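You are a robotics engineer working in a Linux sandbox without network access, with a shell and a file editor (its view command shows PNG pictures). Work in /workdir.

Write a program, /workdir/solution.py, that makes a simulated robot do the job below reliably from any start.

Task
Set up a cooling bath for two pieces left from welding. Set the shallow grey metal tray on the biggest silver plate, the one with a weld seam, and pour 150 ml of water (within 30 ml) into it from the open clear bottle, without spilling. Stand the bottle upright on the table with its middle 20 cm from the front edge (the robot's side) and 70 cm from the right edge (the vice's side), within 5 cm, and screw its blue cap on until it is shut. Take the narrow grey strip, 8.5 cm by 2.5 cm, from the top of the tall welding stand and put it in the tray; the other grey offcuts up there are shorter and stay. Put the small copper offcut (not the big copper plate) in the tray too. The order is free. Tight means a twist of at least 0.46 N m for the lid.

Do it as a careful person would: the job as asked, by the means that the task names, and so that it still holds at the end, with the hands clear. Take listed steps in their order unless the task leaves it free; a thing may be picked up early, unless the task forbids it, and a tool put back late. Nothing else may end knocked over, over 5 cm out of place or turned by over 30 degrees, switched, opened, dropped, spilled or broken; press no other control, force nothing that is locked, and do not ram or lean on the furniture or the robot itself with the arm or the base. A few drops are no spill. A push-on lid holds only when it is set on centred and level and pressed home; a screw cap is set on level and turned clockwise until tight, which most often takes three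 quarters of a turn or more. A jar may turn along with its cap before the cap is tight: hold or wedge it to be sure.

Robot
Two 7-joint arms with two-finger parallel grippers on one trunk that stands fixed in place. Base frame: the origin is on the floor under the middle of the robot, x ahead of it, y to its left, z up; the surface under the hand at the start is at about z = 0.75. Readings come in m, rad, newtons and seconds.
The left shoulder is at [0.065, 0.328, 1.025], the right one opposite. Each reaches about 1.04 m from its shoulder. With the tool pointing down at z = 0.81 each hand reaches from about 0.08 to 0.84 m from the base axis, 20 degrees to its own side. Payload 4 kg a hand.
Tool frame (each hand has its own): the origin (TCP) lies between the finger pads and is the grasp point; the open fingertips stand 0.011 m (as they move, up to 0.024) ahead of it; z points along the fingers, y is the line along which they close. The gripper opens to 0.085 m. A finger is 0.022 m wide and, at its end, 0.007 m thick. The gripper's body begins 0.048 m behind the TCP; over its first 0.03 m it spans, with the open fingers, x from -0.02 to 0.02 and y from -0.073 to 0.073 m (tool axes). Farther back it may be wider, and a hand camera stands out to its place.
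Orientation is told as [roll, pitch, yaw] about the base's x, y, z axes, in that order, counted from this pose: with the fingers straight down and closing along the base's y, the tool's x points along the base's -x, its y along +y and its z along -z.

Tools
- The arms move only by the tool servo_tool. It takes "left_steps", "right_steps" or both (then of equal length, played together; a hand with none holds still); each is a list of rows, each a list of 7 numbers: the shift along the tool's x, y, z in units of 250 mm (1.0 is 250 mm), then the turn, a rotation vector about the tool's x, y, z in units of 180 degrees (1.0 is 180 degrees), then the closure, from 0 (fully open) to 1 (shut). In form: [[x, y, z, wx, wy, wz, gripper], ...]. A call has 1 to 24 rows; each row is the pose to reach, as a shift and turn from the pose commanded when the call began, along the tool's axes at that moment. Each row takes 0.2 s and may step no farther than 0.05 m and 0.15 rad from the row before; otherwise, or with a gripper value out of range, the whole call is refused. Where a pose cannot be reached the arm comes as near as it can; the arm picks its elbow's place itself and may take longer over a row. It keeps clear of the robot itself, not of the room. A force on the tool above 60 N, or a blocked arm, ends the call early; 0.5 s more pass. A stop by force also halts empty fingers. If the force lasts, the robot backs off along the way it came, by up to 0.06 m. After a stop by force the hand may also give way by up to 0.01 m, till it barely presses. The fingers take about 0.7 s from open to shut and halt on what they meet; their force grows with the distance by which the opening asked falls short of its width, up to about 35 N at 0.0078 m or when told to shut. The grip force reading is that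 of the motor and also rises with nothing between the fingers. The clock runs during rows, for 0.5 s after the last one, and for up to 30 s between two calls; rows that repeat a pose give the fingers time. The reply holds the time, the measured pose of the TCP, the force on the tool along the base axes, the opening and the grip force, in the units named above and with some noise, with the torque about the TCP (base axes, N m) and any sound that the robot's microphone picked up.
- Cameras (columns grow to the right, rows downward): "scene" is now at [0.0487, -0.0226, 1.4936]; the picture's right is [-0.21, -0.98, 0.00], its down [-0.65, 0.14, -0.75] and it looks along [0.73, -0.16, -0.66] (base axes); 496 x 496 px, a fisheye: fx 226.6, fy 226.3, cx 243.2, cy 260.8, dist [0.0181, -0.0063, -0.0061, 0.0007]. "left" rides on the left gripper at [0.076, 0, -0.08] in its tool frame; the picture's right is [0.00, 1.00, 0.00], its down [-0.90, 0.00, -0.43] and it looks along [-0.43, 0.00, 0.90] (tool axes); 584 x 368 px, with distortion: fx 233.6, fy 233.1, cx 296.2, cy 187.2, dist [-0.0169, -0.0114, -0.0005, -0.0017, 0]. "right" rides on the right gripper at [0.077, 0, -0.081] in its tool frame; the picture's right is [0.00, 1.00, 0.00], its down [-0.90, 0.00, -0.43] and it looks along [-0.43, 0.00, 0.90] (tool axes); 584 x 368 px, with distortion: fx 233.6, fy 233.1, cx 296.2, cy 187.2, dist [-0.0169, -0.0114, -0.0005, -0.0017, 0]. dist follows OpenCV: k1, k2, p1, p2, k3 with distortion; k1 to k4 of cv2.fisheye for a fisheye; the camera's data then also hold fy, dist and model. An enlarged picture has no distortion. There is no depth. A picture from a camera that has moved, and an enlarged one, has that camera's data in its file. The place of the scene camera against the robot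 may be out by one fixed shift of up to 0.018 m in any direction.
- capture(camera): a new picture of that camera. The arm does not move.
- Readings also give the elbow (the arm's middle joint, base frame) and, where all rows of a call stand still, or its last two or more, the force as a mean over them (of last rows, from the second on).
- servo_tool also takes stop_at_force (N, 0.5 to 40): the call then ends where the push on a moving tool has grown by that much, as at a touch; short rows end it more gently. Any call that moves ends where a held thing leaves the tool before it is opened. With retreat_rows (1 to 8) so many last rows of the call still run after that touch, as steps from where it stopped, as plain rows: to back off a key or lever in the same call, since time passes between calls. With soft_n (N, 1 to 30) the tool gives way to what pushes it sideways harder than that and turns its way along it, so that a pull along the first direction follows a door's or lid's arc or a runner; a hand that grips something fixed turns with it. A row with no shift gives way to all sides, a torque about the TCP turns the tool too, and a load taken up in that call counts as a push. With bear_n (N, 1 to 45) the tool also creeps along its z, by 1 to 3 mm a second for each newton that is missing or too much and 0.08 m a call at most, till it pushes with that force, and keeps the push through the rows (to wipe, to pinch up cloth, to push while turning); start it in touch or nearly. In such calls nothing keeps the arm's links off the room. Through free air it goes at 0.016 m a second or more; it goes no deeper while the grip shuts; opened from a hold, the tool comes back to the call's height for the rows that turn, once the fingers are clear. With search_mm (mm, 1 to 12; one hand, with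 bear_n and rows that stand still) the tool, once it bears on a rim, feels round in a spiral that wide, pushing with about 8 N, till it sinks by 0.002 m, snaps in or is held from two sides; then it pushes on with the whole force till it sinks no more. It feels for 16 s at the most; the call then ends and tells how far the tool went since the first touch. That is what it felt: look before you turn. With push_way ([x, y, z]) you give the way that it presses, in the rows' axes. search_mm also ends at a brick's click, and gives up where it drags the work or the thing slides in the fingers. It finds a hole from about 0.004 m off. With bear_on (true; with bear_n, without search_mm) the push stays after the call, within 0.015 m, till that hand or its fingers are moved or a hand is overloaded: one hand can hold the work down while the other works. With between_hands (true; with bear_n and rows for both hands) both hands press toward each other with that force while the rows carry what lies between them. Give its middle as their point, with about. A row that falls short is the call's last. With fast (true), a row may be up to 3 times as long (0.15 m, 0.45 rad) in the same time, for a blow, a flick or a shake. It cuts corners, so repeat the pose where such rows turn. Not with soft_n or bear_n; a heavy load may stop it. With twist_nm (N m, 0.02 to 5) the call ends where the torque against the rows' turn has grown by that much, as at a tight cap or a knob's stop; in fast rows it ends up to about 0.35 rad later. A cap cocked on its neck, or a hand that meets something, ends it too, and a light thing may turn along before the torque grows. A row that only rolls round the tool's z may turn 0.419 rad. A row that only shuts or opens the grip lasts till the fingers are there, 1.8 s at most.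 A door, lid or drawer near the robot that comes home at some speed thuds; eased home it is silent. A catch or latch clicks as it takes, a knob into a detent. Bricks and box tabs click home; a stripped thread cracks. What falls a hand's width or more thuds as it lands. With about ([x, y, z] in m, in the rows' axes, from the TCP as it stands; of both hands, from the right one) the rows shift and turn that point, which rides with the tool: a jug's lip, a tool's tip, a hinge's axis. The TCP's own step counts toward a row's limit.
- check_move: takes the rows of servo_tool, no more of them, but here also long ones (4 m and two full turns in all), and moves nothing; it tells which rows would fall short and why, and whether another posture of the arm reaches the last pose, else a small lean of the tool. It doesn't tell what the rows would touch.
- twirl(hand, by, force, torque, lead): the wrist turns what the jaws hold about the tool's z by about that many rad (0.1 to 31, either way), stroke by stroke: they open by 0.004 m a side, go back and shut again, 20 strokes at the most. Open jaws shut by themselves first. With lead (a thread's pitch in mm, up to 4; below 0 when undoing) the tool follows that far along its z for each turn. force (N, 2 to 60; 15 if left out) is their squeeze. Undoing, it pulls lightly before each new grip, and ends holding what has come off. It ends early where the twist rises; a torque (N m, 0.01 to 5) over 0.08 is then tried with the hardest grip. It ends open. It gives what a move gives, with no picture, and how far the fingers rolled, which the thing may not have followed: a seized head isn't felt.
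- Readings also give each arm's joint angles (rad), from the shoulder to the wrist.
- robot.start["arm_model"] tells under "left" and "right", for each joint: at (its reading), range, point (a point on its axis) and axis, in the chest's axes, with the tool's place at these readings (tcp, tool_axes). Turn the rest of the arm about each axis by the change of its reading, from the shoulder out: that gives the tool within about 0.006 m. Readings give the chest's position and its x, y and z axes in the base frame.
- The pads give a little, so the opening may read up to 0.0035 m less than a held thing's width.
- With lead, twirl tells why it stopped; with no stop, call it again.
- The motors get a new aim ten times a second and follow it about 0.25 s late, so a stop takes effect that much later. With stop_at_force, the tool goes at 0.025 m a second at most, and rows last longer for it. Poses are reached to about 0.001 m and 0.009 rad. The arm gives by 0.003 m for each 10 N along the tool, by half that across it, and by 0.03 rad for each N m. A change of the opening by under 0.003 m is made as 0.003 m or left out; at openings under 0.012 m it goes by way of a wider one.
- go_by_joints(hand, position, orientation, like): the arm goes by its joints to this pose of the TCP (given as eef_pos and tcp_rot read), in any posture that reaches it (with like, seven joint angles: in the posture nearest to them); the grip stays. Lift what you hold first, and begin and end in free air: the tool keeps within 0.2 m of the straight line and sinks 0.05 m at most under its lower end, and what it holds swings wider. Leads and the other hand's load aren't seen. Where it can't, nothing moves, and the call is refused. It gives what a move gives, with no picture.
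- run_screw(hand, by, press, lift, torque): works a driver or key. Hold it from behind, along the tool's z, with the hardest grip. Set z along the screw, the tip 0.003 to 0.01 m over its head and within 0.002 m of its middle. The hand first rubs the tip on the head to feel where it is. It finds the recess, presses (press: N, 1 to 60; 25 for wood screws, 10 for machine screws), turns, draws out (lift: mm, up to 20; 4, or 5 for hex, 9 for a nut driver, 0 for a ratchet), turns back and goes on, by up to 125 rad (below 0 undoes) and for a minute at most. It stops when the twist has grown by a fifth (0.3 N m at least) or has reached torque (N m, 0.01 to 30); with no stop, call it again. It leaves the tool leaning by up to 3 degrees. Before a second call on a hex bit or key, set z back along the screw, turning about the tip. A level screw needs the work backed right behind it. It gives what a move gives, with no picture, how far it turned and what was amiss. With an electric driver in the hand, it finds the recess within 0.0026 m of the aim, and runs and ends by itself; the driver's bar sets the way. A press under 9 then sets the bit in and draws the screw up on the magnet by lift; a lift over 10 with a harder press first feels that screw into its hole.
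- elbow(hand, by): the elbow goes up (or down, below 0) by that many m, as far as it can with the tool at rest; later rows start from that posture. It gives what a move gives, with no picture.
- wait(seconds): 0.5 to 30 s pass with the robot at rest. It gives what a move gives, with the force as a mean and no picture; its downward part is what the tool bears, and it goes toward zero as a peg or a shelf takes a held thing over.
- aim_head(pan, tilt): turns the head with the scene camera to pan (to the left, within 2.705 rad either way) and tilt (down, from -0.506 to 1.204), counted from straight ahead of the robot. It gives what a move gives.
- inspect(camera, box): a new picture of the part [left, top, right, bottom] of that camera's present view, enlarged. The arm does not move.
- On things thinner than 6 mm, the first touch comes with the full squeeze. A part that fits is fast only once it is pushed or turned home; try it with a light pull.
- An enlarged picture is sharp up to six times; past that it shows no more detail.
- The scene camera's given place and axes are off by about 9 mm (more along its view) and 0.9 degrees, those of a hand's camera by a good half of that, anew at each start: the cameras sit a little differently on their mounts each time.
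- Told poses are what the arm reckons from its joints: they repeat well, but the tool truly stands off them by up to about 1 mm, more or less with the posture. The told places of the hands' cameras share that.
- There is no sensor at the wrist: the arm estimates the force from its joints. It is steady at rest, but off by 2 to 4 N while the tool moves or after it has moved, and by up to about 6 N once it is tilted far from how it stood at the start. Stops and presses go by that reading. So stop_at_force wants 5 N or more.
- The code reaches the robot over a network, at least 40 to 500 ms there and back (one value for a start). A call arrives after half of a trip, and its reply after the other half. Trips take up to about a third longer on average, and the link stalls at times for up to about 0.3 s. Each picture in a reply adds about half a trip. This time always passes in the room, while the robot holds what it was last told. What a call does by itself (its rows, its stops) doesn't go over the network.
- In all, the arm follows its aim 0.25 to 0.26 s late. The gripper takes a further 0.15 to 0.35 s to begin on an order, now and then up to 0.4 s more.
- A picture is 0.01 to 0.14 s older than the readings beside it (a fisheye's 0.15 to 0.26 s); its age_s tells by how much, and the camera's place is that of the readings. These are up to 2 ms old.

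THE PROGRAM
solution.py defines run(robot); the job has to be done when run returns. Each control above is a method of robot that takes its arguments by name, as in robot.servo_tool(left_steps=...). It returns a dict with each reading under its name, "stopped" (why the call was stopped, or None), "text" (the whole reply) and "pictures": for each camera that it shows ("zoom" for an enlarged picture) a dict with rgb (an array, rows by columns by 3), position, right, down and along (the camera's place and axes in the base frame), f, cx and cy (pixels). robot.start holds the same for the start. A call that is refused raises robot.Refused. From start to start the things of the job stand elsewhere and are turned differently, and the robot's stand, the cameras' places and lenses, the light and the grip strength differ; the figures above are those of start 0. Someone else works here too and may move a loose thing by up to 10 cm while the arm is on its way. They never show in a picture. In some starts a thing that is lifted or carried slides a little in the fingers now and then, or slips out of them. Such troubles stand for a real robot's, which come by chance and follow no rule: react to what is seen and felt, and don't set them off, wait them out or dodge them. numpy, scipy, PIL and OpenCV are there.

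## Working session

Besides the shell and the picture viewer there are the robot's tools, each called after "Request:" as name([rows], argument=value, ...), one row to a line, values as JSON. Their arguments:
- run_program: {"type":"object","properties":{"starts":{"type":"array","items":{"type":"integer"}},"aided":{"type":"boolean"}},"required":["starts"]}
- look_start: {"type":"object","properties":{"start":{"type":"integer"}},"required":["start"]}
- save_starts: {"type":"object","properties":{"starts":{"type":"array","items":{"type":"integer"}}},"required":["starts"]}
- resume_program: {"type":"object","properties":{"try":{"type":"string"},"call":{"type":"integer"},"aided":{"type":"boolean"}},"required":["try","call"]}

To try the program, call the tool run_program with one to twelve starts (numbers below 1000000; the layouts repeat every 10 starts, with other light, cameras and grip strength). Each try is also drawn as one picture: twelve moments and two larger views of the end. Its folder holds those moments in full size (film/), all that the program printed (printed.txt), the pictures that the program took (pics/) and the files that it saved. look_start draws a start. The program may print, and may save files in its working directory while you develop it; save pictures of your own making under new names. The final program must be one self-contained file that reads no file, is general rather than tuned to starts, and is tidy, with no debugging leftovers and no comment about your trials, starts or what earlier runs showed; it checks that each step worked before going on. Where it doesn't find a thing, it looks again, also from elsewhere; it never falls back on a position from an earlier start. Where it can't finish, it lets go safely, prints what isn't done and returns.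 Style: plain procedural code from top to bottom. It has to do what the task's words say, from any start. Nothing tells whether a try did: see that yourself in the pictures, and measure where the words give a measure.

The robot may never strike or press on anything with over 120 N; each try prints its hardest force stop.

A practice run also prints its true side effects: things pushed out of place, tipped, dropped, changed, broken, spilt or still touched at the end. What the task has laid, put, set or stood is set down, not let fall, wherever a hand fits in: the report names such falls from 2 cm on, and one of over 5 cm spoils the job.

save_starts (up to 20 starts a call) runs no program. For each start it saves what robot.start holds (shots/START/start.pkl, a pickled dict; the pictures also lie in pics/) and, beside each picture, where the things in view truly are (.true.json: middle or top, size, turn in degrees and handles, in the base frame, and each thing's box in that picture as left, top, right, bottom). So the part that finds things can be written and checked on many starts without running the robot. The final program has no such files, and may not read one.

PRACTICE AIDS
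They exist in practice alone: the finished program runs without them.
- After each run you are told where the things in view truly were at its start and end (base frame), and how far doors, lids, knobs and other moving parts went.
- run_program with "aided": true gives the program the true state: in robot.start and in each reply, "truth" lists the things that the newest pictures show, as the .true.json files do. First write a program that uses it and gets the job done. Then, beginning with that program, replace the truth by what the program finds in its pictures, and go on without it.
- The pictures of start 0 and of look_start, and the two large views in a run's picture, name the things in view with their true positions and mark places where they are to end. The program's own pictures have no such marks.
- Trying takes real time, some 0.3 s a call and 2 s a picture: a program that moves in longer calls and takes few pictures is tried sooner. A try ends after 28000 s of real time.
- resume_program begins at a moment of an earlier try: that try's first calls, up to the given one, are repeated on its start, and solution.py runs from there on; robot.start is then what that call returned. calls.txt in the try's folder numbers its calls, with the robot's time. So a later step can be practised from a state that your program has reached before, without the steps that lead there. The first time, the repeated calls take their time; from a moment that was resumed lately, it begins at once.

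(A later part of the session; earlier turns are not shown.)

Request:
run_program(starts=[40,41,42,43,44,45,46,47,48,49], aided=true)

```text
start 40: the program ran to its end; ended at 455 s after 215 calls; force stops 0; side effects: none; picture: runs/019_start40/film.png
truly, at the start (base frame, m): sample tray middle [0.374, 0.015, 0.765], turned -153.0 degrees; welded sample plate middle [0.542, -0.24, 0.753], turned -111.0 degrees; water bottle middle [0.356, -0.188, 0.859], turned 102.0 degrees; welding table middle [0.947, -0.126, 0.375], turned -90.0 degrees; run-off strip middle [0.622, 0.297, 1.161], turned -90.0 degrees; copper offcut middle [0.233, -0.048, 0.752], turned -21.0 degrees; stainless shim middle [0.617, 0.375, 1.161], turned -76.0 degrees; air valve middle [0.44, 0.441, 0.814], turned to 0.0 degrees (shut 0.0, open 90.0); steel offcut middle [0.715, 0.307, 1.162], turned -86.0 degrees; lid middle [0.42, -0.32, 0.758], turned -90.0 degrees; jig lever middle [0.33, 0.551, 0.819], turned to 0.0 degrees (shut 0.0, open 90.0); steel offcut middle [0.775, 0.314, 1.161], turned -88.0 degrees; scouring pad middle [0.56, -0.39, 0.761]
truly, at the end (base frame, m): sample tray middle [0.543, -0.241, 0.771], turned -110.0 degrees; welded sample plate middle [0.542, -0.24, 0.753], turned -111.0 degrees; water bottle middle [0.407, -0.209, 0.859], turned 107.0 degrees; welding table middle [0.947, -0.126, 0.375], turned -90.0 degrees; stainless shim middle [0.617, 0.375, 1.161], turned -76.0 degrees; lid middle [0.407, -0.209, 0.963], turned -55.0 degrees; air valve middle [0.44, 0.441, 0.814], turned to 0.0 degrees (shut 0.0, open 90.0); jig lever middle [0.33, 0.551, 0.819], turned to 0.0 degrees (shut 0.0, open 90.0); steel offcut middle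 [0.715, 0.307, 1.162], turned -86.0 degrees; marker pen middle [0.54, -0.57, 0.759], turned -75.0 degrees; scouring pad middle [0.56, -0.39, 0.761]; steel offcut middle [0.775, 0.314, 1.161], turned -88.0 degrees; steel block middle [0.66, -0.39, 0.775], turned -85.0 degrees
truly, parts that move: air valve turns from 0 (shut) to 90 (open) degrees: 0 at the start, 0 to 0 on the way, 0 at the end; jig lever turns from 0 (shut) to 90 (open) degrees: 0 at the start, 0 to 0 on the way, 0 at the end; vice screw handle turns from 0 (shut) to 2448 (open) degrees: 0 at the start, 0 to 0 on the way, 0 at the end; vice jaw slides from 0 (shut) to 34 (open) mm: 0 at the start, 0 to 0 on the way, 0 at the end

start 41: the program ran to its end; ended at 463 s after 219 calls; force stops 0; side effects: none; picture: runs/019_start41/film.png
truly, at the start (base frame, m): sample tray middle [0.331, 0.083, 0.765], turned 64.0 degrees; welded sample plate middle [0.695, -0.24, 0.753], turned 89.0 degrees; water bottle middle [0.39, -0.207, 0.859], turned -127.0 degrees; welding table middle [0.997, -0.126, 0.375], turned -90.0 degrees; run-off strip middle [0.672, 0.297, 1.161], turned -90.0 degrees; copper offcut middle [0.282, -0.067, 0.752], turned -12.0 degrees; stainless shim middle [0.667, 0.375, 1.161], turned -76.0 degrees; air valve middle [0.49, 0.441, 0.814], turned to 0.0 degrees (shut 0.0, open 90.0); jig lever middle [0.38, 0.551, 0.819], turned to 0.0 degrees (shut 0.0, open 90.0); lid middle [0.47, -0.32, 0.758], turned -90.0 degrees; steel offcut middle [0.765, 0.307, 1.162], turned -86.0 degrees; scouring pad middle [0.61, -0.39, 0.761]
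truly, at the end (base frame, m): sample tray middle [0.697, -0.239, 0.771], turned 89.0 degrees; welded sample plate middle [0.695, -0.24, 0.753], turned 89.0 degrees; water bottle middle [0.452, -0.208, 0.859], turned -131.0 degrees; welding table middle [0.997, -0.126, 0.375], turned -90.0 degrees; stainless shim middle [0.667, 0.375, 1.161], turned -76.0 degrees; lid middle [0.452, -0.208, 0.964], turned -48.0 degrees; air valve middle [0.49, 0.441, 0.814], turned to 0.0 degrees (shut 0.0, open 90.0); jig lever middle [0.38, 0.551, 0.819], turned to 0.0 degrees (shut 0.0, open 90.0); marker pen middle [0.59, -0.57, 0.759], turned -75.0 degrees; steel offcut middle [0.765, 0.307, 1.162], turned -86.0 degrees; scouring pad middle [0.61, -0.39, 0.761]
truly, parts that move: air valve turns from 0 (shut) to 90 (open) degrees: 0 at the start, 0 to 0 on the way, 0 at the end; jig lever turns from 0 (shut) to 90 (open) degrees: 0 at the start, 0 to 0 on the way, 0 at the end; vice screw handle turns from 0 (shut) to 2448 (open) degrees: 0 at the start, 0 to 0 on the way, 0 at the end; vice jaw slides from 0 (shut) to 34 (open) mm: 0 at the start, 0 to 0 on the way, 0 at the end

start 42: the program ran to its end; ended at 744 s after 376 calls; force stops 0; side effects: none; picture: runs/019_start42/film.png
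truly, at the start (base frame, m): sample tray middle [0.373, 0.271, 0.765], turned 2.0 degrees; welded sample plate middle [0.564, -0.179, 0.753], turned -3.0 degrees; water bottle middle [0.344, 0.033, 0.859], turned 4.0 degrees; welding table middle [0.947, -0.076, 0.375], turned -90.0 degrees; run-off strip middle [0.622, 0.347, 1.161], turned -90.0 degrees; copper offcut middle [0.319, -0.071, 0.752], turned -34.0 degrees; stainless shim middle [0.617, 0.425, 1.161], turned -76.0 degrees; steel offcut middle [0.715, 0.357, 1.162], turned -86.0 degrees; air valve middle [0.44, 0.491, 0.814], turned to 0.0 degrees (shut 0.0, open 90.0); lid middle [0.42, -0.27, 0.758], turned -90.0 degrees; steel offcut middle [0.775, 0.364, 1.161], turned -88.0 degrees; jig lever middle [0.33, 0.601, 0.819], turned to 0.0 degrees (shut 0.0, open 90.0); scouring pad middle [0.56, -0.34, 0.761]; marker pen middle [0.54, -0.52, 0.759], turned -75.0 degrees
truly, at the end (base frame, m): sample tray middle [0.564, -0.179, 0.771], turned -2.0 degrees; welded sample plate middle [0.564, -0.179, 0.753], turned -3.0 degrees; water bottle middle [0.402, -0.148, 0.859], turned 11.0 degrees; welding table middle [0.947, -0.076, 0.375], turned -90.0 degrees; stainless shim middle [0.617, 0.425, 1.161], turned -76.0 degrees; air valve middle [0.439, 0.491, 0.814], turned to 2.3 degrees (shut 0.0, open 90.0); steel offcut middle [0.715, 0.357, 1.162], turned -86.0 degrees; lid middle [0.402, -0.148, 0.964], turned 54.0 degrees; marker pen middle [0.54, -0.52, 0.759], turned -75.0 degrees; jig lever middle [0.33, 0.601, 0.819], turned to 0.0 degrees (shut 0.0, open 90.0); scouring pad middle [0.56, -0.34, 0.761]; steel offcut middle [0.775, 0.364, 1.161], turned -88.0 degrees; vice screw handle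 middle [0.534, -0.779, 0.816], turned to 0.0 degrees (shut 0.0, open 2448.0); vice jaw middle [0.603, -0.76, 0.822], slid to 0.0 (shut 0.0, open 0.034)
truly, parts that move: air valve turns from 0 (shut) to 90 (open) degrees: 0 at the start, 0 to 2.3 on the way, 2.3 at the end; jig lever turns from 0 (shut) to 90 (open) degrees: 0 at the start, 0 to 0 on the way, 0 at the end; vice screw handle turns from 0 (shut) to 2448 (open) degrees: 0 at the start, 0 to 0 on the way, 0 at the end; vice jaw slides from 0 (shut) to 34 (open) mm: 0 at the start, 0 to 0 on the way, 0 at the end
TROUBLE RuntimeError: tipping the bottle was stopped: stopped in row 17 (left hand): the arm was blocked (upper arm on something outside); the commanded pose is now the measured one

start 43: the program ran to its end; ended at 485 s after 240 calls; force stops 0; side effects: none; picture: runs/019_start43/film.png
truly, at the start (base frame, m): sample tray middle [0.284, 0.214, 0.765], turned -165.0 degrees; welded sample plate middle [0.649, -0.229, 0.753], turned 155.0 degrees; water bottle middle [0.408, -0.153, 0.859], turned 16.0 degrees; welding table middle [0.947, -0.176, 0.375], turned -90.0 degrees; run-off strip middle [0.622, 0.247, 1.161], turned -90.0 degrees; copper offcut middle [0.428, 0.072, 0.752], turned 59.0 degrees; stainless shim middle [0.617, 0.325, 1.161], turned -76.0 degrees; air valve middle [0.44, 0.391, 0.814], turned to 0.0 degrees (shut 0.0, open 90.0); steel offcut middle [0.715, 0.257, 1.162], turned -86.0 degrees; jig lever middle [0.33, 0.501, 0.819], turned to 0.0 degrees (shut 0.0, open 90.0); lid middle [0.42, -0.37, 0.758], turned -90.0 degrees; steel offcut middle [0.775, 0.264, 1.161], turned -88.0 degrees; scouring pad middle [0.56, -0.44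, 0.761]
truly, at the end (base frame, m): sample tray middle [0.651, -0.229, 0.771], turned 155.0 degrees; welded sample plate middle [0.649, -0.229, 0.753], turned 155.0 degrees; water bottle middle [0.399, -0.251, 0.859], turned 11.0 degrees; welding table middle [0.947, -0.176, 0.375], turned -90.0 degrees; stainless shim middle [0.617, 0.325, 1.161], turned -76.0 degrees; lid middle [0.399, -0.251, 0.964], turned -54.0 degrees; air valve middle [0.44, 0.391, 0.814], turned to 0.0 degrees (shut 0.0, open 90.0); jig lever middle [0.33, 0.501, 0.819], turned to 0.0 degrees (shut 0.0, open 90.0); steel offcut middle [0.715, 0.257, 1.162], turned -86.0 degrees; scouring pad middle [0.56, -0.44, 0.761]; marker pen middle [0.54, -0.62, 0.759], turned -75.0 degrees; steel block middle [0.66, -0.44, 0.775], turned -85.0 degrees; steel offcut middle [0.775, 0.264, 1.161], turned -88.0 degrees
truly, parts that move: air valve turns from 0 (shut) to 90 (open) degrees: 0 at the start, 0 to 0 on the way, 0 at the end; jig lever turns from 0 (shut) to 90 (open) degrees: 0 at the start, 0 to 0 on the way, 0 at the end; vice screw handle turns from 0 (shut) to 2448 (open) degrees: 0 at the start, 0 to 0 on the way, 0 at the end; vice jaw slides from 0 (shut) to 34 (open) mm: 0 at the start, 0 to 0 on the way, 0 at the end
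TROUBLE Refused: the controller broke the call off; the robot may have moved

start 44: the program ran to its end; ended at 437 s after 219 calls; force stops 0; side effects: none; picture: runs/019_start44/film.png
truly, at the start (base frame, m): sample tray middle [0.271, 0.131, 0.765], turned 52.0 degrees; welded sample plate middle [0.673, -0.181, 0.753], turned 100.0 degrees; water bottle middle [0.243, -0.073, 0.859], turned 21.0 degrees; welding table middle [0.947, -0.126, 0.375], turned -90.0 degrees; run-off strip middle [0.622, 0.297, 1.161], turned -90.0 degrees; copper offcut middle [0.357, -0.322, 0.752], turned 9.0 degrees; stainless shim middle [0.617, 0.375, 1.161], turned -76.0 degrees; air valve middle [0.44, 0.441, 0.814], turned to 0.0 degrees (shut 0.0, open 90.0); steel offcut middle [0.715, 0.307, 1.162], turned -86.0 degrees; lid middle [0.42, -0.32, 0.758], turned -90.0 degrees; jig lever middle [0.33, 0.551, 0.819], turned to 0.0 degrees (shut 0.0, open 90.0); steel offcut middle [0.775, 0.314, 1.161], turned -88.0 degrees; scouring pad middle [0.56, -0.39, 0.761]
truly, at the end (base frame, m): sample tray middle [0.672, -0.178, 0.771], turned 100.0 degrees; welded sample plate middle [0.673, -0.181, 0.753], turned 100.0 degrees; water bottle middle [0.399, -0.201, 0.859], turned 31.0 degrees; welding table middle [0.947, -0.126, 0.375], turned -90.0 degrees; stainless shim middle [0.617, 0.375, 1.161], turned -76.0 degrees; lid middle [0.399, -0.201, 0.963], turned 50.0 degrees; air valve middle [0.44, 0.441, 0.814], turned to 0.0 degrees (shut 0.0, open 90.0); jig lever middle [0.33, 0.551, 0.819], turned to 0.0 degrees (shut 0.0, open 90.0); steel offcut middle [0.715, 0.307, 1.162], turned -86.0 degrees; marker pen middle [0.54,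 -0.57, 0.759], turned -75.0 degrees; scouring pad middle [0.56, -0.39, 0.761]; steel offcut middle [0.775, 0.314, 1.161], turned -88.0 degrees; steel block middle [0.66, -0.39, 0.775], turned -85.0 degrees
truly, parts that move: air valve turns from 0 (shut) to 90 (open) degrees: 0 at the start, 0 to 0 on the way, 0 at the end; jig lever turns from 0 (shut) to 90 (open) degrees: 0 at the start, 0 to 0 on the way, 0 at the end; vice screw handle turns from 0 (shut) to 2448 (open) degrees: 0 at the start, 0 to 0 on the way, 0 at the end; vice jaw slides from 0 (shut) to 34 (open) mm: 0 at the start, 0 to 0 on the way, 0 at the end; locating dowel slides from 0 (shut) to 12 (open) mm: 0 at the start, 0 to 0 on the way, 0 at the end

start 45: the program ran to its end; ended at 469 s after 212 calls; force stops 0; side effects: none; picture: runs/019_start45/film.png
truly, at the start (base frame, m): sample tray middle [0.287, 0.083, 0.765], turned 152.0 degrees; welded sample plate middle [0.652, -0.192, 0.753], turned 84.0 degrees; water bottle middle [0.459, -0.098, 0.859], turned -99.0 degrees; welding table middle [0.947, -0.176, 0.375], turned -90.0 degrees; run-off strip middle [0.622, 0.247, 1.161], turned -90.0 degrees; copper offcut middle [0.231, -0.152, 0.752], turned 24.0 degrees; stainless shim middle [0.617, 0.325, 1.161], turned -76.0 degrees; air valve middle [0.44, 0.391, 0.814], turned to 0.0 degrees (shut 0.0, open 90.0); steel offcut middle [0.715, 0.257, 1.162], turned -86.0 degrees; jig lever middle [0.33, 0.501, 0.819], turned to 0.0 degrees (shut 0.0, open 90.0); lid middle [0.42, -0.37, 0.758], turned -90.0 degrees; steel offcut middle [0.775, 0.264, 1.161], turned -88.0 degrees; scouring pad middle [0.56, -0.44, 0.761]
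truly, at the end (base frame, m): sample tray middle [0.653, -0.192, 0.771], turned 84.0 degrees; welded sample plate middle [0.652, -0.192, 0.753], turned 84.0 degrees; water bottle middle [0.402, -0.251, 0.859], turned -118.0 degrees; welding table middle [0.947, -0.176, 0.375], turned -90.0 degrees; stainless shim middle [0.617, 0.325, 1.161], turned -76.0 degrees; lid middle [0.402, -0.251, 0.964], turned 54.0 degrees; air valve middle [0.44, 0.391, 0.814], turned to 0.0 degrees (shut 0.0, open 90.0); jig lever middle [0.33, 0.501, 0.819], turned to 0.0 degrees (shut 0.0, open 90.0); steel offcut middle [0.715, 0.257, 1.162], turned -86.0 degrees; scouring pad middle [0.56, -0.44, 0.761]; marker pen middle [0.54, -0.62, 0.759], turned -75.0 degrees; steel block middle [0.66, -0.44, 0.775], turned -85.0 degrees; steel offcut middle [0.775, 0.264, 1.161], turned -88.0 degrees
truly, parts that move: air valve turns from 0 (shut) to 90 (open) degrees: 0 at the start, 0 to 0 on the way, 0 at the end; jig lever turns from 0 (shut) to 90 (open) degrees: 0 at the start, 0 to 0 on the way, 0 at the end; vice screw handle turns from 0 (shut) to 2448 (open) degrees: 0 at the start, 0 to 0 on the way, 0 at the end; vice jaw slides from 0 (shut) to 34 (open) mm: 0 at the start, 0 to 0 on the way, 0 at the end

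start 46: the program ran to its end; ended at 456 s after 218 calls; force stops 0; side effects: none; picture: runs/019_start46/film.png
truly, at the start (base frame, m): sample tray middle [0.425, 0.283, 0.765], turned 17.0 degrees; welded sample plate middle [0.651, -0.136, 0.753], turned 83.0 degrees; water bottle middle [0.452, -0.023, 0.859], turned 168.0 degrees; welding table middle [0.947, -0.076, 0.375], turned -90.0 degrees; run-off strip middle [0.622, 0.347, 1.161], turned -90.0 degrees; copper offcut middle [0.263, -0.108, 0.752], turned -178.0 degrees; stainless shim middle [0.617, 0.425, 1.161], turned -76.0 degrees; steel offcut middle [0.715, 0.357, 1.162], turned -86.0 degrees; air valve middle [0.44, 0.491, 0.814], turned to 0.0 degrees (shut 0.0, open 90.0); lid middle [0.42, -0.27, 0.758], turned -90.0 degrees; steel offcut middle [0.775, 0.364, 1.161], turned -88.0 degrees; jig lever middle [0.33, 0.601, 0.819], turned to 0.0 degrees (shut 0.0, open 90.0); scouring pad middle [0.56, -0.34, 0.761]; marker pen middle [0.54, -0.52, 0.759], turned -75.0 degrees
truly, at the end (base frame, m): sample tray middle [0.653, -0.136, 0.771], turned -98.0 degrees; welded sample plate middle [0.651, -0.136, 0.753], turned 82.0 degrees; water bottle middle [0.404, -0.149, 0.859], turned 161.0 degrees; welding table middle [0.947, -0.076, 0.375], turned -90.0 degrees; stainless shim middle [0.617, 0.425, 1.161], turned -76.0 degrees; air valve middle [0.44, 0.491, 0.814], turned to 0.0 degrees (shut 0.0, open 90.0); steel offcut middle [0.715, 0.357, 1.162], turned -86.0 degrees; lid middle [0.404, -0.149, 0.964], turned 52.0 degrees; marker pen middle [0.54, -0.52, 0.759], turned -75.0 degrees; jig lever middle [0.33, 0.601, 0.819], turned to 0.0 degrees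 (shut 0.0, open 90.0); scouring pad middle [0.56, -0.34, 0.761]; steel offcut middle [0.775, 0.364, 1.161], turned -88.0 degrees; vice screw handle middle [0.534, -0.779, 0.816], turned to 0.0 degrees (shut 0.0, open 2448.0); vice jaw middle [0.603, -0.76, 0.822], slid to 0.0 (shut 0.0, open 0.034)
truly, parts that move: air valve turns from 0 (shut) to 90 (open) degrees: 0 at the start, 0 to 0 on the way, 0 at the end; jig lever turns from 0 (shut) to 90 (open) degrees: 0 at the start, 0 to 0 on the way, 0 at the end; vice screw handle turns from 0 (shut) to 2448 (open) degrees: 0 at the start, 0 to 0 on the way, 0 at the end; vice jaw slides from 0 (shut) to 34 (open) mm: 0 at the start, 0 to 0 on the way, 0 at the end

start 47: the program ran to its end; ended at 485 s after 235 calls; force stops 0; side effects: none; picture: runs/019_start47/film.png
truly, at the start (base frame, m): sample tray middle [0.39, 0.253, 0.765], turned -31.0 degrees; welded sample plate middle [0.609, -0.144, 0.753], turned 29.0 degrees; water bottle middle [0.442, -0.023, 0.859], turned -8.0 degrees; welding table middle [0.997, -0.126, 0.375], turned -90.0 degrees; run-off strip middle [0.672, 0.297, 1.161], turned -90.0 degrees; copper offcut middle [0.276, -0.237, 0.752], turned -54.0 degrees; stainless shim middle [0.667, 0.375, 1.161], turned -76.0 degrees; air valve middle [0.49, 0.441, 0.814], turned to 0.0 degrees (shut 0.0, open 90.0); jig lever middle [0.38, 0.551, 0.819], turned to 0.0 degrees (shut 0.0, open 90.0); lid middle [0.47, -0.32, 0.758], turned -90.0 degrees; steel offcut middle [0.765, 0.307, 1.162], turned -86.0 degrees; scouring pad middle [0.61, -0.39, 0.761]
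truly, at the end (base frame, m): sample tray middle [0.609, -0.145, 0.771], turned 29.0 degrees; welded sample plate middle [0.609, -0.144, 0.753], turned 29.0 degrees; water bottle middle [0.448, -0.2, 0.859], turned -29.0 degrees; welding table middle [0.997, -0.126, 0.375], turned -90.0 degrees; stainless shim middle [0.667, 0.375, 1.161], turned -76.0 degrees; lid middle [0.448, -0.2, 0.964], turned 50.0 degrees; air valve middle [0.49, 0.441, 0.814], turned to 0.0 degrees (shut 0.0, open 90.0); jig lever middle [0.38, 0.551, 0.819], turned to 0.0 degrees (shut 0.0, open 90.0); marker pen middle [0.59, -0.57, 0.759], turned -75.0 degrees; steel offcut middle [0.765, 0.307, 1.162], turned -86.0 degrees; scouring pad middle [0.61, -0.39, 0.761]
truly, parts that move: air valve turns from 0 (shut) to 90 (open) degrees: 0 at the start, 0 to 0 on the way, 0 at the end; jig lever turns from 0 (shut) to 90 (open) degrees: 0 at the start, 0 to 0 on the way, 0 at the end; vice screw handle turns from 0 (shut) to 2448 (open) degrees: 0 at the start, 0 to 0 on the way, 0 at the end; vice jaw slides from 0 (shut) to 34 (open) mm: 0 at the start, 0 to 0 on the way, 0 at the end

start 48: the program ran to its end; ended at 474 s after 224 calls; force stops 0; side effects: none; picture: runs/019_start48/film.png
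truly, at the start (base frame, m): sample tray middle [0.316, 0.179, 0.765], turned 126.0 degrees; welded sample plate middle [0.529, -0.193, 0.753], turned -89.0 degrees; water bottle middle [0.265, -0.069, 0.859], turned -24.0 degrees; welding table middle [0.947, -0.076, 0.375], turned -90.0 degrees; run-off strip middle [0.622, 0.347, 1.161], turned -90.0 degrees; copper offcut middle [0.227, -0.166, 0.752], turned -142.0 degrees; stainless shim middle [0.617, 0.425, 1.161], turned -76.0 degrees; steel offcut middle [0.715, 0.357, 1.162], turned -86.0 degrees; air valve middle [0.44, 0.491, 0.814], turned to 0.0 degrees (shut 0.0, open 90.0); lid middle [0.42, -0.27, 0.758], turned -90.0 degrees; steel offcut middle [0.775, 0.364, 1.161], turned -88.0 degrees; jig lever middle [0.33, 0.601, 0.819], turned to 0.0 degrees (shut 0.0, open 90.0); scouring pad middle [0.56, -0.34, 0.761]; marker pen middle [0.54, -0.52, 0.759], turned -75.0 degrees
truly, at the end (base frame, m): sample tray middle [0.529, -0.193, 0.771], turned 90.0 degrees; welded sample plate middle [0.529, -0.193, 0.753], turned -89.0 degrees; water bottle middle [0.404, -0.155, 0.859], turned -12.0 degrees; welding table middle [0.947, -0.076, 0.375], turned -90.0 degrees; stainless shim middle [0.617, 0.425, 1.161], turned -76.0 degrees; air valve middle [0.44, 0.491, 0.814], turned to 0.0 degrees (shut 0.0, open 90.0); steel offcut middle [0.715, 0.357, 1.162], turned -86.0 degrees; lid middle [0.404, -0.155, 0.963], turned -54.0 degrees; marker pen middle [0.54, -0.52, 0.759], turned -75.0 degrees; jig lever middle [0.33, 0.601, 0.819], turned to 0.0 degrees (shut 0.0, open 90.0); scouring pad middle [0.56, -0.34, 0.761]; steel offcut middle [0.775, 0.364, 1.161], turned -88.0 degrees; vice screw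 handle middle [0.534, -0.779, 0.816], turned to 0.0 degrees (shut 0.0, open 2448.0); vice jaw middle [0.603, -0.76, 0.822], slid to 0.0 (shut 0.0, open 0.034)
truly, parts that move: air valve turns from 0 (shut) to 90 (open) degrees: 0 at the start, 0 to 0 on the way, 0 at the end; jig lever turns from 0 (shut) to 90 (open) degrees: 0 at the start, 0 to 0 on the way, 0 at the end; vice screw handle turns from 0 (shut) to 2448 (open) degrees: 0 at the start, 0 to 0 on the way, 0 at the end; vice jaw slides from 0 (shut) to 34 (open) mm: 0 at the start, 0 to 0 on the way, 0 at the end
TROUBLE Refused: it found no way there; nothing moved

start 49: the program ran to its end; ended at 481 s after 217 calls; force stops 0; side effects: none; picture: runs/019_start49/film.png
truly, at the start (base frame, m): sample tray middle [0.34, 0.175, 0.765], turned 133.0 degrees; welded sample plate middle [0.663, -0.213, 0.753], turned -173.0 degrees; water bottle middle [0.452, -0.018, 0.859], turned -56.0 degrees; welding table middle [0.997, -0.126, 0.375], turned -90.0 degrees; run-off strip middle [0.672, 0.297, 1.161], turned -90.0 degrees; copper offcut middle [0.308, -0.143, 0.752], turned -90.0 degrees; stainless shim middle [0.667, 0.375, 1.161], turned -76.0 degrees; air valve middle [0.49, 0.441, 0.814], turned to 0.0 degrees (shut 0.0, open 90.0); jig lever middle [0.38, 0.551, 0.819], turned to 0.0 degrees (shut 0.0, open 90.0); lid middle [0.47, -0.32, 0.758], turned -90.0 degrees; steel offcut middle [0.765, 0.307, 1.162], turned -86.0 degrees; scouring pad middle [0.61, -0.39, 0.761]
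truly, at the end (base frame, m): sample tray middle [0.663, -0.212, 0.771], turned 7.0 degrees; welded sample plate middle [0.663, -0.213, 0.753], turned -173.0 degrees; water bottle middle [0.452, -0.2, 0.859], turned -50.0 degrees; welding table middle [0.997, -0.126, 0.375], turned -90.0 degrees; stainless shim middle [0.667, 0.375, 1.161], turned -76.0 degrees; lid middle [0.452, -0.2, 0.964], turned 56.0 degrees; air valve middle [0.49, 0.441, 0.814], turned to 0.0 degrees (shut 0.0, open 90.0); jig lever middle [0.38, 0.551, 0.819], turned to 0.0 degrees (shut 0.0, open 90.0); marker pen middle [0.59, -0.57, 0.759], turned -75.0 degrees; steel offcut middle [0.765, 0.307, 1.162], turned -86.0 degrees; scouring pad middle [0.61, -0.39, 0.761]
truly, parts that move: air valve turns from 0 (shut) to 90 (open) degrees: 0 at the start, 0 to 0 on the way, 0 at the end; jig lever turns from 0 (shut) to 90 (open) degrees: 0 at the start, 0 to 0 on the way, 0 at the end; vice screw handle turns from 0 (shut) to 2448 (open) degrees: 0 at the start, 0 to 0 on the way, 0 at the end; vice jaw slides from 0 (shut) to 34 (open) mm: 0 at the start, 0 to 0 on the way, 0 at the end
```

```bash
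cd /workdir; python dev/slides.py runs/019_* | cut -c1-700; for s in 0 1 2 3 4 5 6 7 8 9; do echo -n "4$s: "; grep "<< water_level\|<< tighten\|<< seat" runs/019_start4$s/log.txt | awk '{printf "%s %s; ", $2, $3}'; grep -c "find_dropped\|grip_anew" runs/019_start4$s/log.txt; done
```

```text
019_start40 41 strip[9,-1,28,0] 50 ->[8,2,29,0] 67 copper[2,-3,21,1] 69 ->[-1,-2,21,0] 89 tray[0,-63,20,1] 115 bottle[-9,-2,4,0] 184 ->[14,-1,-1,0] 196 cap[-1,0,18,0]
019_start41 41 strip[7,-1,30,0] 66 copper[-1,1,22,0] 89 tray[1,64,20,0] 118 bottle[-10,1,2,0] 165 ->[-11,0,-1,1] 201 cap[1,0,18,0]
019_start42 42 strip[6,0,28,0] 46 ->[5,0,31,6] 50 ->[6,0,29,0] 90 copper[14,0,22,0] 115 tray[0,-63,20,1] 145 bottle[-8,0,4,0] 174 ->[-25,0,5,0] 204 ->[-8,0,3,0] 309 ->[-12,0,3,1] 313 ->[-15,0,3,0] 318 ->[-9,-1,4,0] 359 cap[0,0,18,0]
019_start43 42 strip[7,1,30,0] 67 copper[0,0,22,1] 87 tray[2,-64,20,1] 115 bottle[-9,0,3,0] 223 cap[2,-1,19,0]
019_start44 42 strip[8,0,29,0] 70 copper[0,0,22,0] 91 tray[2,64,19,1] 119 bottle[-9,0,3,0] 203 cap[1,0,18,0]
019_start45 41 strip[6,-1,29,0] 67 copper[-1,0,21,0] 88 tray[0,-64,20,1] 116 bottle[-9,0,3,0] 197 cap[0,0,19,0]
019_start46 42 strip[6,-1,30,1] 67 copper[-2,0,22,0] 93 tray[0,78,21,1] 121 bottle[-8,1,3,0] 203 cap[-1,1,19,0]
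019_start47 41 strip[6,-1,29,0] 86 copper[12,1,22,0] 107 tray[1,-65,19,0] 136 bottle[-9,1,3,0] 205 ->[14,1,-1,0] 218 cap[-1,0,19,1]
019_start48 42 strip[7,0,29,0] 70 copper[-6,0,24,0] 91 tray[0,-63,19,1] 124 bottle[-8,0,3,0] 192 ->[14,-1,-1,0] 205 cap[-1,0,19,0]
019_start49 42 strip[6,0,28,0] 66 copper[1,0,22,0] 89 tray[0,64,19,1] 117 bottle[-8,0,4,0] 200 cap[1,0,19,1]
40: water_level 0.1; water_level 0.0824; water_level 0.0676; seat_cap True; tighten_cap True; 1
41: water_level 0.0924; water_level 0.0696; water_level 0.064; seat_cap True; tighten_cap True; 1
42: water_level 0.11; water_level 0.1096; water_level 0.0896; water_level 0.0796; seat_cap True; tighten_cap True; 4
43: water_level 0.0836; water_level 0.0596; water_level 0.05; seat_cap True; tighten_cap True; 1
44: water_level 0.0992; water_level 0.0792; water_level 0.0668; seat_cap True; tighten_cap True; 1
45: water_level 0.0792; water_level 0.0584; water_level 0.0476; seat_cap True; tighten_cap True; 1
46: water_level 0.096; water_level 0.0752; water_level 0.0624; seat_cap True; tighten_cap True; 1
47: water_level 0.0988; water_level 0.0772; water_level 0.0652; seat_cap True; tighten_cap True; 1
48: water_level 0.1048; water_level 0.084; water_level 0.0724; seat_cap True; tighten_cap True; 1
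49: water_level 0.0944; water_level 0.072; water_level 0.0632; seat_cap True; tighten_cap True; 1
```

```bash
cd /workdir; for s in 43 48; do grep -B8 -A26 "!! TROUBLE" runs/019_start$s/log.txt | grep -v "^    \|\^\^" | cut -c1-200; echo; done
```

```text
   neck [-2.8 -1.5 82.2] middle [ 0.523  -0.2528  0.868 ] tilt 60.0 ('true', [0.524, -0.254, 0.868], 60)
>> tip_bottle [np.float64(89.60630652948812), 0.6]
   truth 248.3 bottle [0.524, -0.254, 0.858] 63.0 74
134 248.3 servo l 24 [0.5325, -0.2509, 0.8602] [-80.6  81.5] w 0.078 Fz -2.8 q [0.2, 1.4, -0.7, 1.4, 1.5, -0.8, -1.5] ez 1.101  
   truth 253.7 bottle [0.523, -0.254, 0.861] 95.0 88
135 253.7 servo l 24 [0.5323, -0.2511, 0.8602] [-85.9  87.1] w 0.078 Fz -2.1 q [0.2, 1.4, -0.7, 1.4, 1.5, -0.8, -1.8] ez 1.0868  
   truth 255.1 bottle [0.523, -0.254, 0.861] 99.0 90
136 255.1 servo l 4 [0.5325, -0.2511, 0.8606] [-90.2  91.3] w 0.078 Fz -1.9 q [0.2, 1.4, -0.7, 1.4, 1.5, -0.8, -1.8] ez 1.086  
!! TROUBLE Traceback (most recent call last):
  File "solution.py", line 1732, in work_through
  File "solution.py", line 1791, in g
  File "solution.py", line 1549, in pour
  File "solution.py", line 1776, in call
  File "solution.py", line 69, in call
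Refused: the controller broke the call off; the robot may have moved

>> set_down_anywhere ['left']
>> tip_bottle [0, 3.0]
   truth 268.4 bottle [0.508, -0.257, 0.895] 32.0 21
137 268.4 servo l 24 [0.5112, -0.2551, 0.9038] [-79.8  81. ] w 0.078 Fz -2.0 q [0.2, 1.2, -0.6, 1.6, 1.1, -0.8, -0.5] ez 1.1939  
   truth 270.6 bottle [0.497, -0.259, 0.888] 31.0 1
138 270.6 servo l 8 [0.4978, -0.2574, 0.8971] [-79.9  80.8] w 0.078 Fz -2.0 q [0.3, 1.1, -0.5, 1.7, 0.9, -0.9, -0.0] ez 1.2109  
>> stand_bottle []

96 194.3 servo r 16 [0.467, -0.1933, 0.7893] [-89.5  -0. ] w 0.0028 Fz -0.6 q [-0.0, 0.7, -0.5, 1.9, -2.6, -0.7, 0.8] ez 1.3449 stopped in row 11 (right hand): the force on the tool changed by as much
<< touch_down -0.0006
97 195.7 servo r 1 [0.4671, -0.1934, 0.7895] [-89.5   0. ] w 0.0201 Fz 0.9 q [-0.0, 0.7, -0.5, 1.9, -2.6, -0.7, 0.8] ez 1.343  
98 197.3 servo r 5 [0.4669, -0.1733, 0.8643] [-89.5   0. ] w 0.0201 Fz -0.1 q [-0.0, 0.6, -0.6, 1.8, -2.7, -0.9, 0.8] ez 1.3739  
   find#20 tray [('r', 38), ('r', 39)] [0.5315, -0.1915, 0.756, 90.0] err mm [2.5 1.5 0. ] yaw 0.0 cpu 0.6
101 202.5 servo r 18 [0.3801, -0.5008, 1.1003] [0.4 0.3] w 0.0201 Fz -1.0 q [-1.5, 0.5, -1.6, 1.5, -2.6, -1.6, 3.1] ez 1.3938  
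>> unfold ['right']
102 204.3 servo r 6 [0.3316, -0.3287, 1.1596] [0.1 0.2] w 0.0201 Fz -0.9 q [-1.4, 0.4, -2.0, 1.6, -2.8, -1.7, 2.6] ez 1.412  
!! TROUBLE Traceback (most recent call last):
  File "solution.py", line 1732, in work_through
  File "solution.py", line 1791, in g
  File "solution.py", line 1245, in move_tray
  File "solution.py", line 367, in park
  File "solution.py", line 1791, in g
  File "solution.py", line 349, in unfold
  File "solution.py", line 1776, in call
  File "solution.py", line 69, in call
```

```bash
cd /workdir; grep -n -B3 -A3 "wait" runs/019_start43/calls.txt | sed -n 20,50p | cut -c1-200; echo; grep -n " r \|>>\|TROUBLE" runs/019_start48/log.txt | sed -n 1,95p | cut -c1-150
```

```text
169:169 321.6 s wait
170-170 321.7 s capture
171-171 322.0 s inspect
172-172 324.4 s servo_tool
173:173 327.0 s wait
174-174 327.1 s capture
175-175 327.4 s inspect
176-176 329.8 s servo_tool
177:177 332.5 s wait
178-178 332.5 s capture
179-179 332.8 s inspect
180-180 335.9 s servo_tool
--
182-182 341.7 s servo_tool
183-183 347.1 s servo_tool
184-184 348.9 s servo_tool
185:185 356.4 s wait
186-186 361.9 s servo_tool
187-187 364.3 s servo_tool
188-188 364.4 s inspect
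189-189 365.7 s servo_tool
190:190 368.3 s wait
191-191 368.4 s capture
192-192 368.6 s inspect
193-193 371.1 s servo_tool
194:194 373.7 s wait
195-195 373.8 s capture
196-196 374.1 s inspect
197-197 376.4 s servo_tool
198:198 378.9 s wait
199-199 379.0 s capture

1:>> survey []
2:>> unfold ['left']
6:>> unfold ['right']
7:4 15.0 servo r 6 [0.33, -0.3303, 1.1598] [ 1.801e+02 -1.000e-01] w 0.0853 Fz -0.5 q [1.7, -0.5, 1.0, 1.6, 0.4, 1.8, 2.5] ez 1.4011  
8:5 22.9 go_by r 0 [0.33, -0.3301, 1.1599] [-0.1  0. ] w 0.0853 Fz 0.3 q [-0.1, -0.1, -0.1, 1.6, -0.0, 1.7, 0.0] ez 1.4429  
9:6 25.3 servo r 5 [0.3801, -0.4988, 1.1002] [-0.  0.] w 0.0853 Fz -1.4 q [-0.3, 0.1, 0.2, 1.6, -0.0, 1.5, 0.5] ez 1.4431  
10:7 26.4 aim_h r 0 [0.3801, -0.4988, 1.1002] [-0.  0.] w 0.0853 Fz -1.3 q [-0.3, 0.1, 0.2, 1.6, -0.0, 1.5, 0.5] ez 1.4431  
15:20 43.5 servo r 8 [0.4201, -0.5513, 1.0599] [-49.7  24.9] w 0.0853 Fz -0.4 q [-0.2, 0.0, 0.2, 1.9, 0.2, 0.8, -0.6] ez 1.4461  
16:22 46.3 servo r 10 [0.5001, -0.1993, 1.048] [ 9.9 19.5] w 0.0853 Fz 0.2 q [0.1, 0.2, -0.2, 1.8, 0.1, 0.9, -0.2] ez 1.4409  
17:24 50.0 servo r 15 [0.3802, -0.1206, 1.0501] [109.9  14.8] w 0.0853 Fz -0.5 q [-0.0, 0.2, -0.5, 1.7, -0.2, 1.3, 1.5] ez 1.4381  
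18:26 54.0 servo r 16 [0.3811, -0.5014, 1.0982] [-0.1 -0.3] w 0.0853 Fz 0.6 q [-0.5, 0.1, 0.0, 1.6, -0.0, 1.5, 0.5] ez 1.4421  
19:>> table_corner [np.float64(0.05123240100107609)]
26:>> fetch_piece ['strip']
27:>> search ['strip']
28:>> search_stand []
39:>> touch_down ['left']
44:>> lay_in_tray ['left', 'strip']
57:>> touch_down ['left']
65:>> fetch_piece ['copper']
68:>> unfold ['left']
72:61 136.6 servo r 1 [0.3807, -0.5002, 1.0986] [-0.  -0.2] w 0.0375 Fz -0.3 q [-0.5, 0.1, 0.0, 1.6, -0.0, 1.5, 0.5] ez 1.4421  
73:62 142.0 servo r 24 [0.2423, -0.1864, 0.8514] [128.   30.3] w 0.0375 Fz 1.4 q [-0.0, 0.4, -0.1, 2.4, -0.6, 0.8, 2.6] ez 1.4109  
75:65 144.3 servo r 2 [0.2324, -0.1694, 0.8115] [127.9  29.7] w 0.0375 Fz 0.3 q [-0.0, 0.5, -0.2, 2.4, -0.7, 0.6, 2.7] ez 1.3861  
76:66 146.1 servo r 6 [0.2315, -0.1691, 0.7817] [128.  30.] w 0.0375 Fz 2.5 q [-0.1, 0.7, -0.4, 2.4, -0.7, 0.4, 2.7] ez 1.3541  
77:>> touch_down ['right']
78:67 148.0 servo r 11 [0.2315, -0.17, 0.7753] [127.9  30. ] w 0.0375 Fz 2.8 q [-0.2, 0.7, -0.4, 2.4, -0.6, 0.3, 2.6] ez 1.3451 stopped in row 6 (righ
80:68 148.8 servo r 1 [0.2314, -0.1699, 0.7754] [127.9  30. ] w 0.0375 Fz 2.3 q [-0.2, 0.7, -0.4, 2.4, -0.6, 0.3, 2.6] ez 1.3451  
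81:69 150.1 servo r 1 [0.2312, -0.1697, 0.7762] [127.9  29.9] w 0.026 Fz 4.2 q [-0.2, 0.7, -0.4, 2.4, -0.6, 0.3, 2.6] ez 1.3461  
82:>> lay_in_tray ['right', 'copper']
84:70 151.9 servo r 6 [0.2308, -0.17, 0.8146] [128.   29.9] w 0.026 Fz -1.9 q [-0.2, 0.6, -0.4, 2.4, -0.6, 0.5, 2.6] ez 1.383  
87:72 158.7 servo r 24 [0.4818, 0.0028, 0.8182] [55.  29.7] w 0.026 Fz -0.1 q [0.3, 0.7, -0.3, 2.0, -1.2, 0.0, 1.7] ez 1.3581  
89:73 162.3 servo r 15 [0.298, 0.1999, 0.8177] [36.9 30. ] w 0.026 Fz -2.4 q [0.9, 0.8, -0.6, 1.8, -1.7, -0.7, 1.3] ez 1.3149  
92:76 164.5 servo r 3 [0.2981, 0.1991, 0.7932] [36.9 29.6] w 0.026 Fz -0.5 q [0.9, 0.9, -0.6, 1.8, -1.6, -0.7, 1.2] ez 1.3022  
93:>> touch_down ['right']
95:77 167.1 servo r 15 [0.2979, 0.1997, 0.7807] [36.9 29.6] w 0.026 Fz 1.0 q [0.9, 0.9, -0.6, 1.8, -1.6, -0.7, 1.2] ez 1.2941 stopped in row 10 (right
97:78 168.3 servo r 1 [0.2977, 0.1997, 0.7806] [36.9 30. ] w 0.036 Fz 0.1 q [0.9, 0.9, -0.6, 1.8, -1.6, -0.7, 1.2] ez 1.294  
98:79 170.0 servo r 5 [0.2822, 0.1864, 0.8556] [36.9 29.9] w 0.036 Fz 0.2 q [0.9, 0.7, -0.7, 1.9, -1.8, -0.8, 1.3] ez 1.3429  
101:>> move_tray []
103:84 172.7 servo r 1 [0.2822, 0.1865, 0.8554] [36.8 29.8] w 0.0248 Fz 0.1 q [0.9, 0.7, -0.7, 1.9, -1.8, -0.8, 1.3] ez 1.3432  
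104:85 176.2 servo r 14 [0.2547, 0.1569, 0.8594] [-53.7   0.1] w 0.0248 Fz -1.2 q [0.8, 0.8, -0.7, 1.5, -2.6, -1.1, 0.6] ez 1.322  
106:88 178.2 servo r 2 [0.2644, 0.1424, 0.8137] [-52.9  -0.2] w 0.0248 Fz 0.0 q [0.8, 0.8, -0.6, 1.6, -2.6, -0.9, 0.6] ez 1.3079  
107:89 179.9 servo r 6 [0.267, 0.142, 0.7836] [-53.4   0.2] w 0.0248 Fz 1.1 q [0.8, 0.9, -0.6, 1.6, -2.5, -0.9, 0.6] ez 1.2939  
108:90 181.3 servo r 1 [0.2667, 0.1421, 0.7835] [-53.4   0.1] w 0.0028 Fz 1.5 q [0.8, 0.9, -0.6, 1.6, -2.5, -0.9, 0.6] ez 1.2939  
109:>> set_tray_down ['right', 90]
113:91 183.1 servo r 6 [0.2666, 0.1427, 0.8194] [-53.4   0.1] w 0.0028 Fz -5.8 q [0.8, 0.8, -0.6, 1.5, -2.6, -1.0, 0.6] ez 1.309  
118:93 188.7 servo r 24 [0.4414, -0.1335, 0.8203] [-84.1   0. ] w 0.0028 Fz -3.9 q [0.1, 0.7, -0.5, 1.9, -2.6, -0.7, 0.7] ez 1.3598  
122:94 190.5 servo r 6 [0.4673, -0.194, 0.82] [-88.9   0.2] w 0.0028 Fz -3.0 q [-0.0, 0.7, -0.5, 1.9, -2.7, -0.7, 0.8] ez 1.3611  
126:95 191.5 servo r 2 [0.466, -0.194, 0.8062] [-89.4  -0.3] w 0.0028 Fz -2.1 q [-0.0, 0.7, -0.5, 1.9, -2.6, -0.7, 0.8] ez 1.354  
127:>> touch_down ['right']
131:96 194.3 servo r 16 [0.467, -0.1933, 0.7893] [-89.5  -0. ] w 0.0028 Fz -0.6 q [-0.0, 0.7, -0.5, 1.9, -2.6, -0.7, 0.8] ez 1.3449 stopped in row 11 
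133:97 195.7 servo r 1 [0.4671, -0.1934, 0.7895] [-89.5   0. ] w 0.0201 Fz 0.9 q [-0.0, 0.7, -0.5, 1.9, -2.6, -0.7, 0.8] ez 1.343  
134:98 197.3 servo r 5 [0.4669, -0.1733, 0.8643] [-89.5   0. ] w 0.0201 Fz -0.1 q [-0.0, 0.6, -0.6, 1.8, -2.7, -0.9, 0.8] ez 1.3739  
136:101 202.5 servo r 18 [0.3801, -0.5008, 1.1003] [0.4 0.3] w 0.0201 Fz -1.0 q [-1.5, 0.5, -1.6, 1.5, -2.6, -1.6, 3.1] ez 1.3938  
137:>> unfold ['right']
138:102 204.3 servo r 6 [0.3316, -0.3287, 1.1596] [0.1 0.2] w 0.0201 Fz -0.9 q [-1.4, 0.4, -2.0, 1.6, -2.8, -1.7, 2.6] ez 1.412  
139:!! TROUBLE Traceback (most recent call last):
144:    r = f(*a, **k)
152:    r = f(*a, **k)
159:    r = _call(tool, **a); note_truth(r); LOG['n'] = LOG.get('n', 0) + 1
169:103 206.0 servo r 5 [0.3801, -0.5011, 1.099] [ 0.2 -0.2] w 0.0201 Fz 0.5 q [-1.4, 0.7, -1.8, 1.5, -2.5, -1.7, 2.9] ez 1.3529  
170:104 207.3 elbow r 0 [0.3795, -0.5009, 1.0997] [ 0.2 -0.2] w 0.0201 Fz -0.2 q [-1.5, 0.5, -1.6, 1.5, -2.6, -1.6, 3.0] ez 1.3899  
171:>> unfold ['right']
172:105 209.0 servo r 6 [0.3305, -0.3296, 1.1601] [ 0.2 -0.1] w 0.0201 Fz -0.2 q [-1.4, 0.4, -2.0, 1.6, -2.7, -1.8, 2.6] ez 1.4101  
173:106 222.9 go_by r 0 [0.3301, -0.3301, 1.1596] [-0.2  0.2] w 0.0201 Fz -0.5 q [-0.2, -0.1, -0.1, 1.6, -0.0, 1.6, 0.0] ez 1.4428  
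174:107 225.3 servo r 5 [0.3807, -0.4987, 1.1011] [-0.1 -0.2] w 0.0201 Fz -1.2 q [-0.4, 0.1, 0.1, 1.6, -0.0, 1.5, 0.5] ez 1.4429  
175:>> fetch_piece ['strip']
176:>> fetch_piece ['copper']
177:>> move_tray []
178:>> move_tray []
179:>> pour []
180:>> water_level []
181:>> take_bottle [0.118]
207:>> tip_bottle [0, 2.5]
212:>> tip_bottle [15, 2.5]
218:>> tip_bottle [30, 2.5]
225:>> tip_bottle [60, 3.0]
229:>> tip_bottle [np.float64(85.6803806035622), 0.6]
235:>> tip_bottle [0, 3.0]
240:>> water_level []
241:>> tip_bottle [0, 2.5]
246:>> tip_bottle [15, 2.5]
252:>> tip_bottle [30, 2.5]
259:>> tip_bottle [60, 3.0]
263:>> tip_bottle [np.float64(87.45658569859818), 0.6]
269:>> tip_bottle [0, 3.0]
274:>> water_level []
275:>> tip_bottle [0, 2.5]
280:>> tip_bottle [15, 2.5]
286:>> tip_bottle [30, 2.5]
293:>> tip_bottle [0, 3.0]
296:>> screw_cap_on []
297:>> stand_bottle []
301:>> touch_down ['left']
305:>> grip_anew [0.095]
312:>> locate_neck []
```

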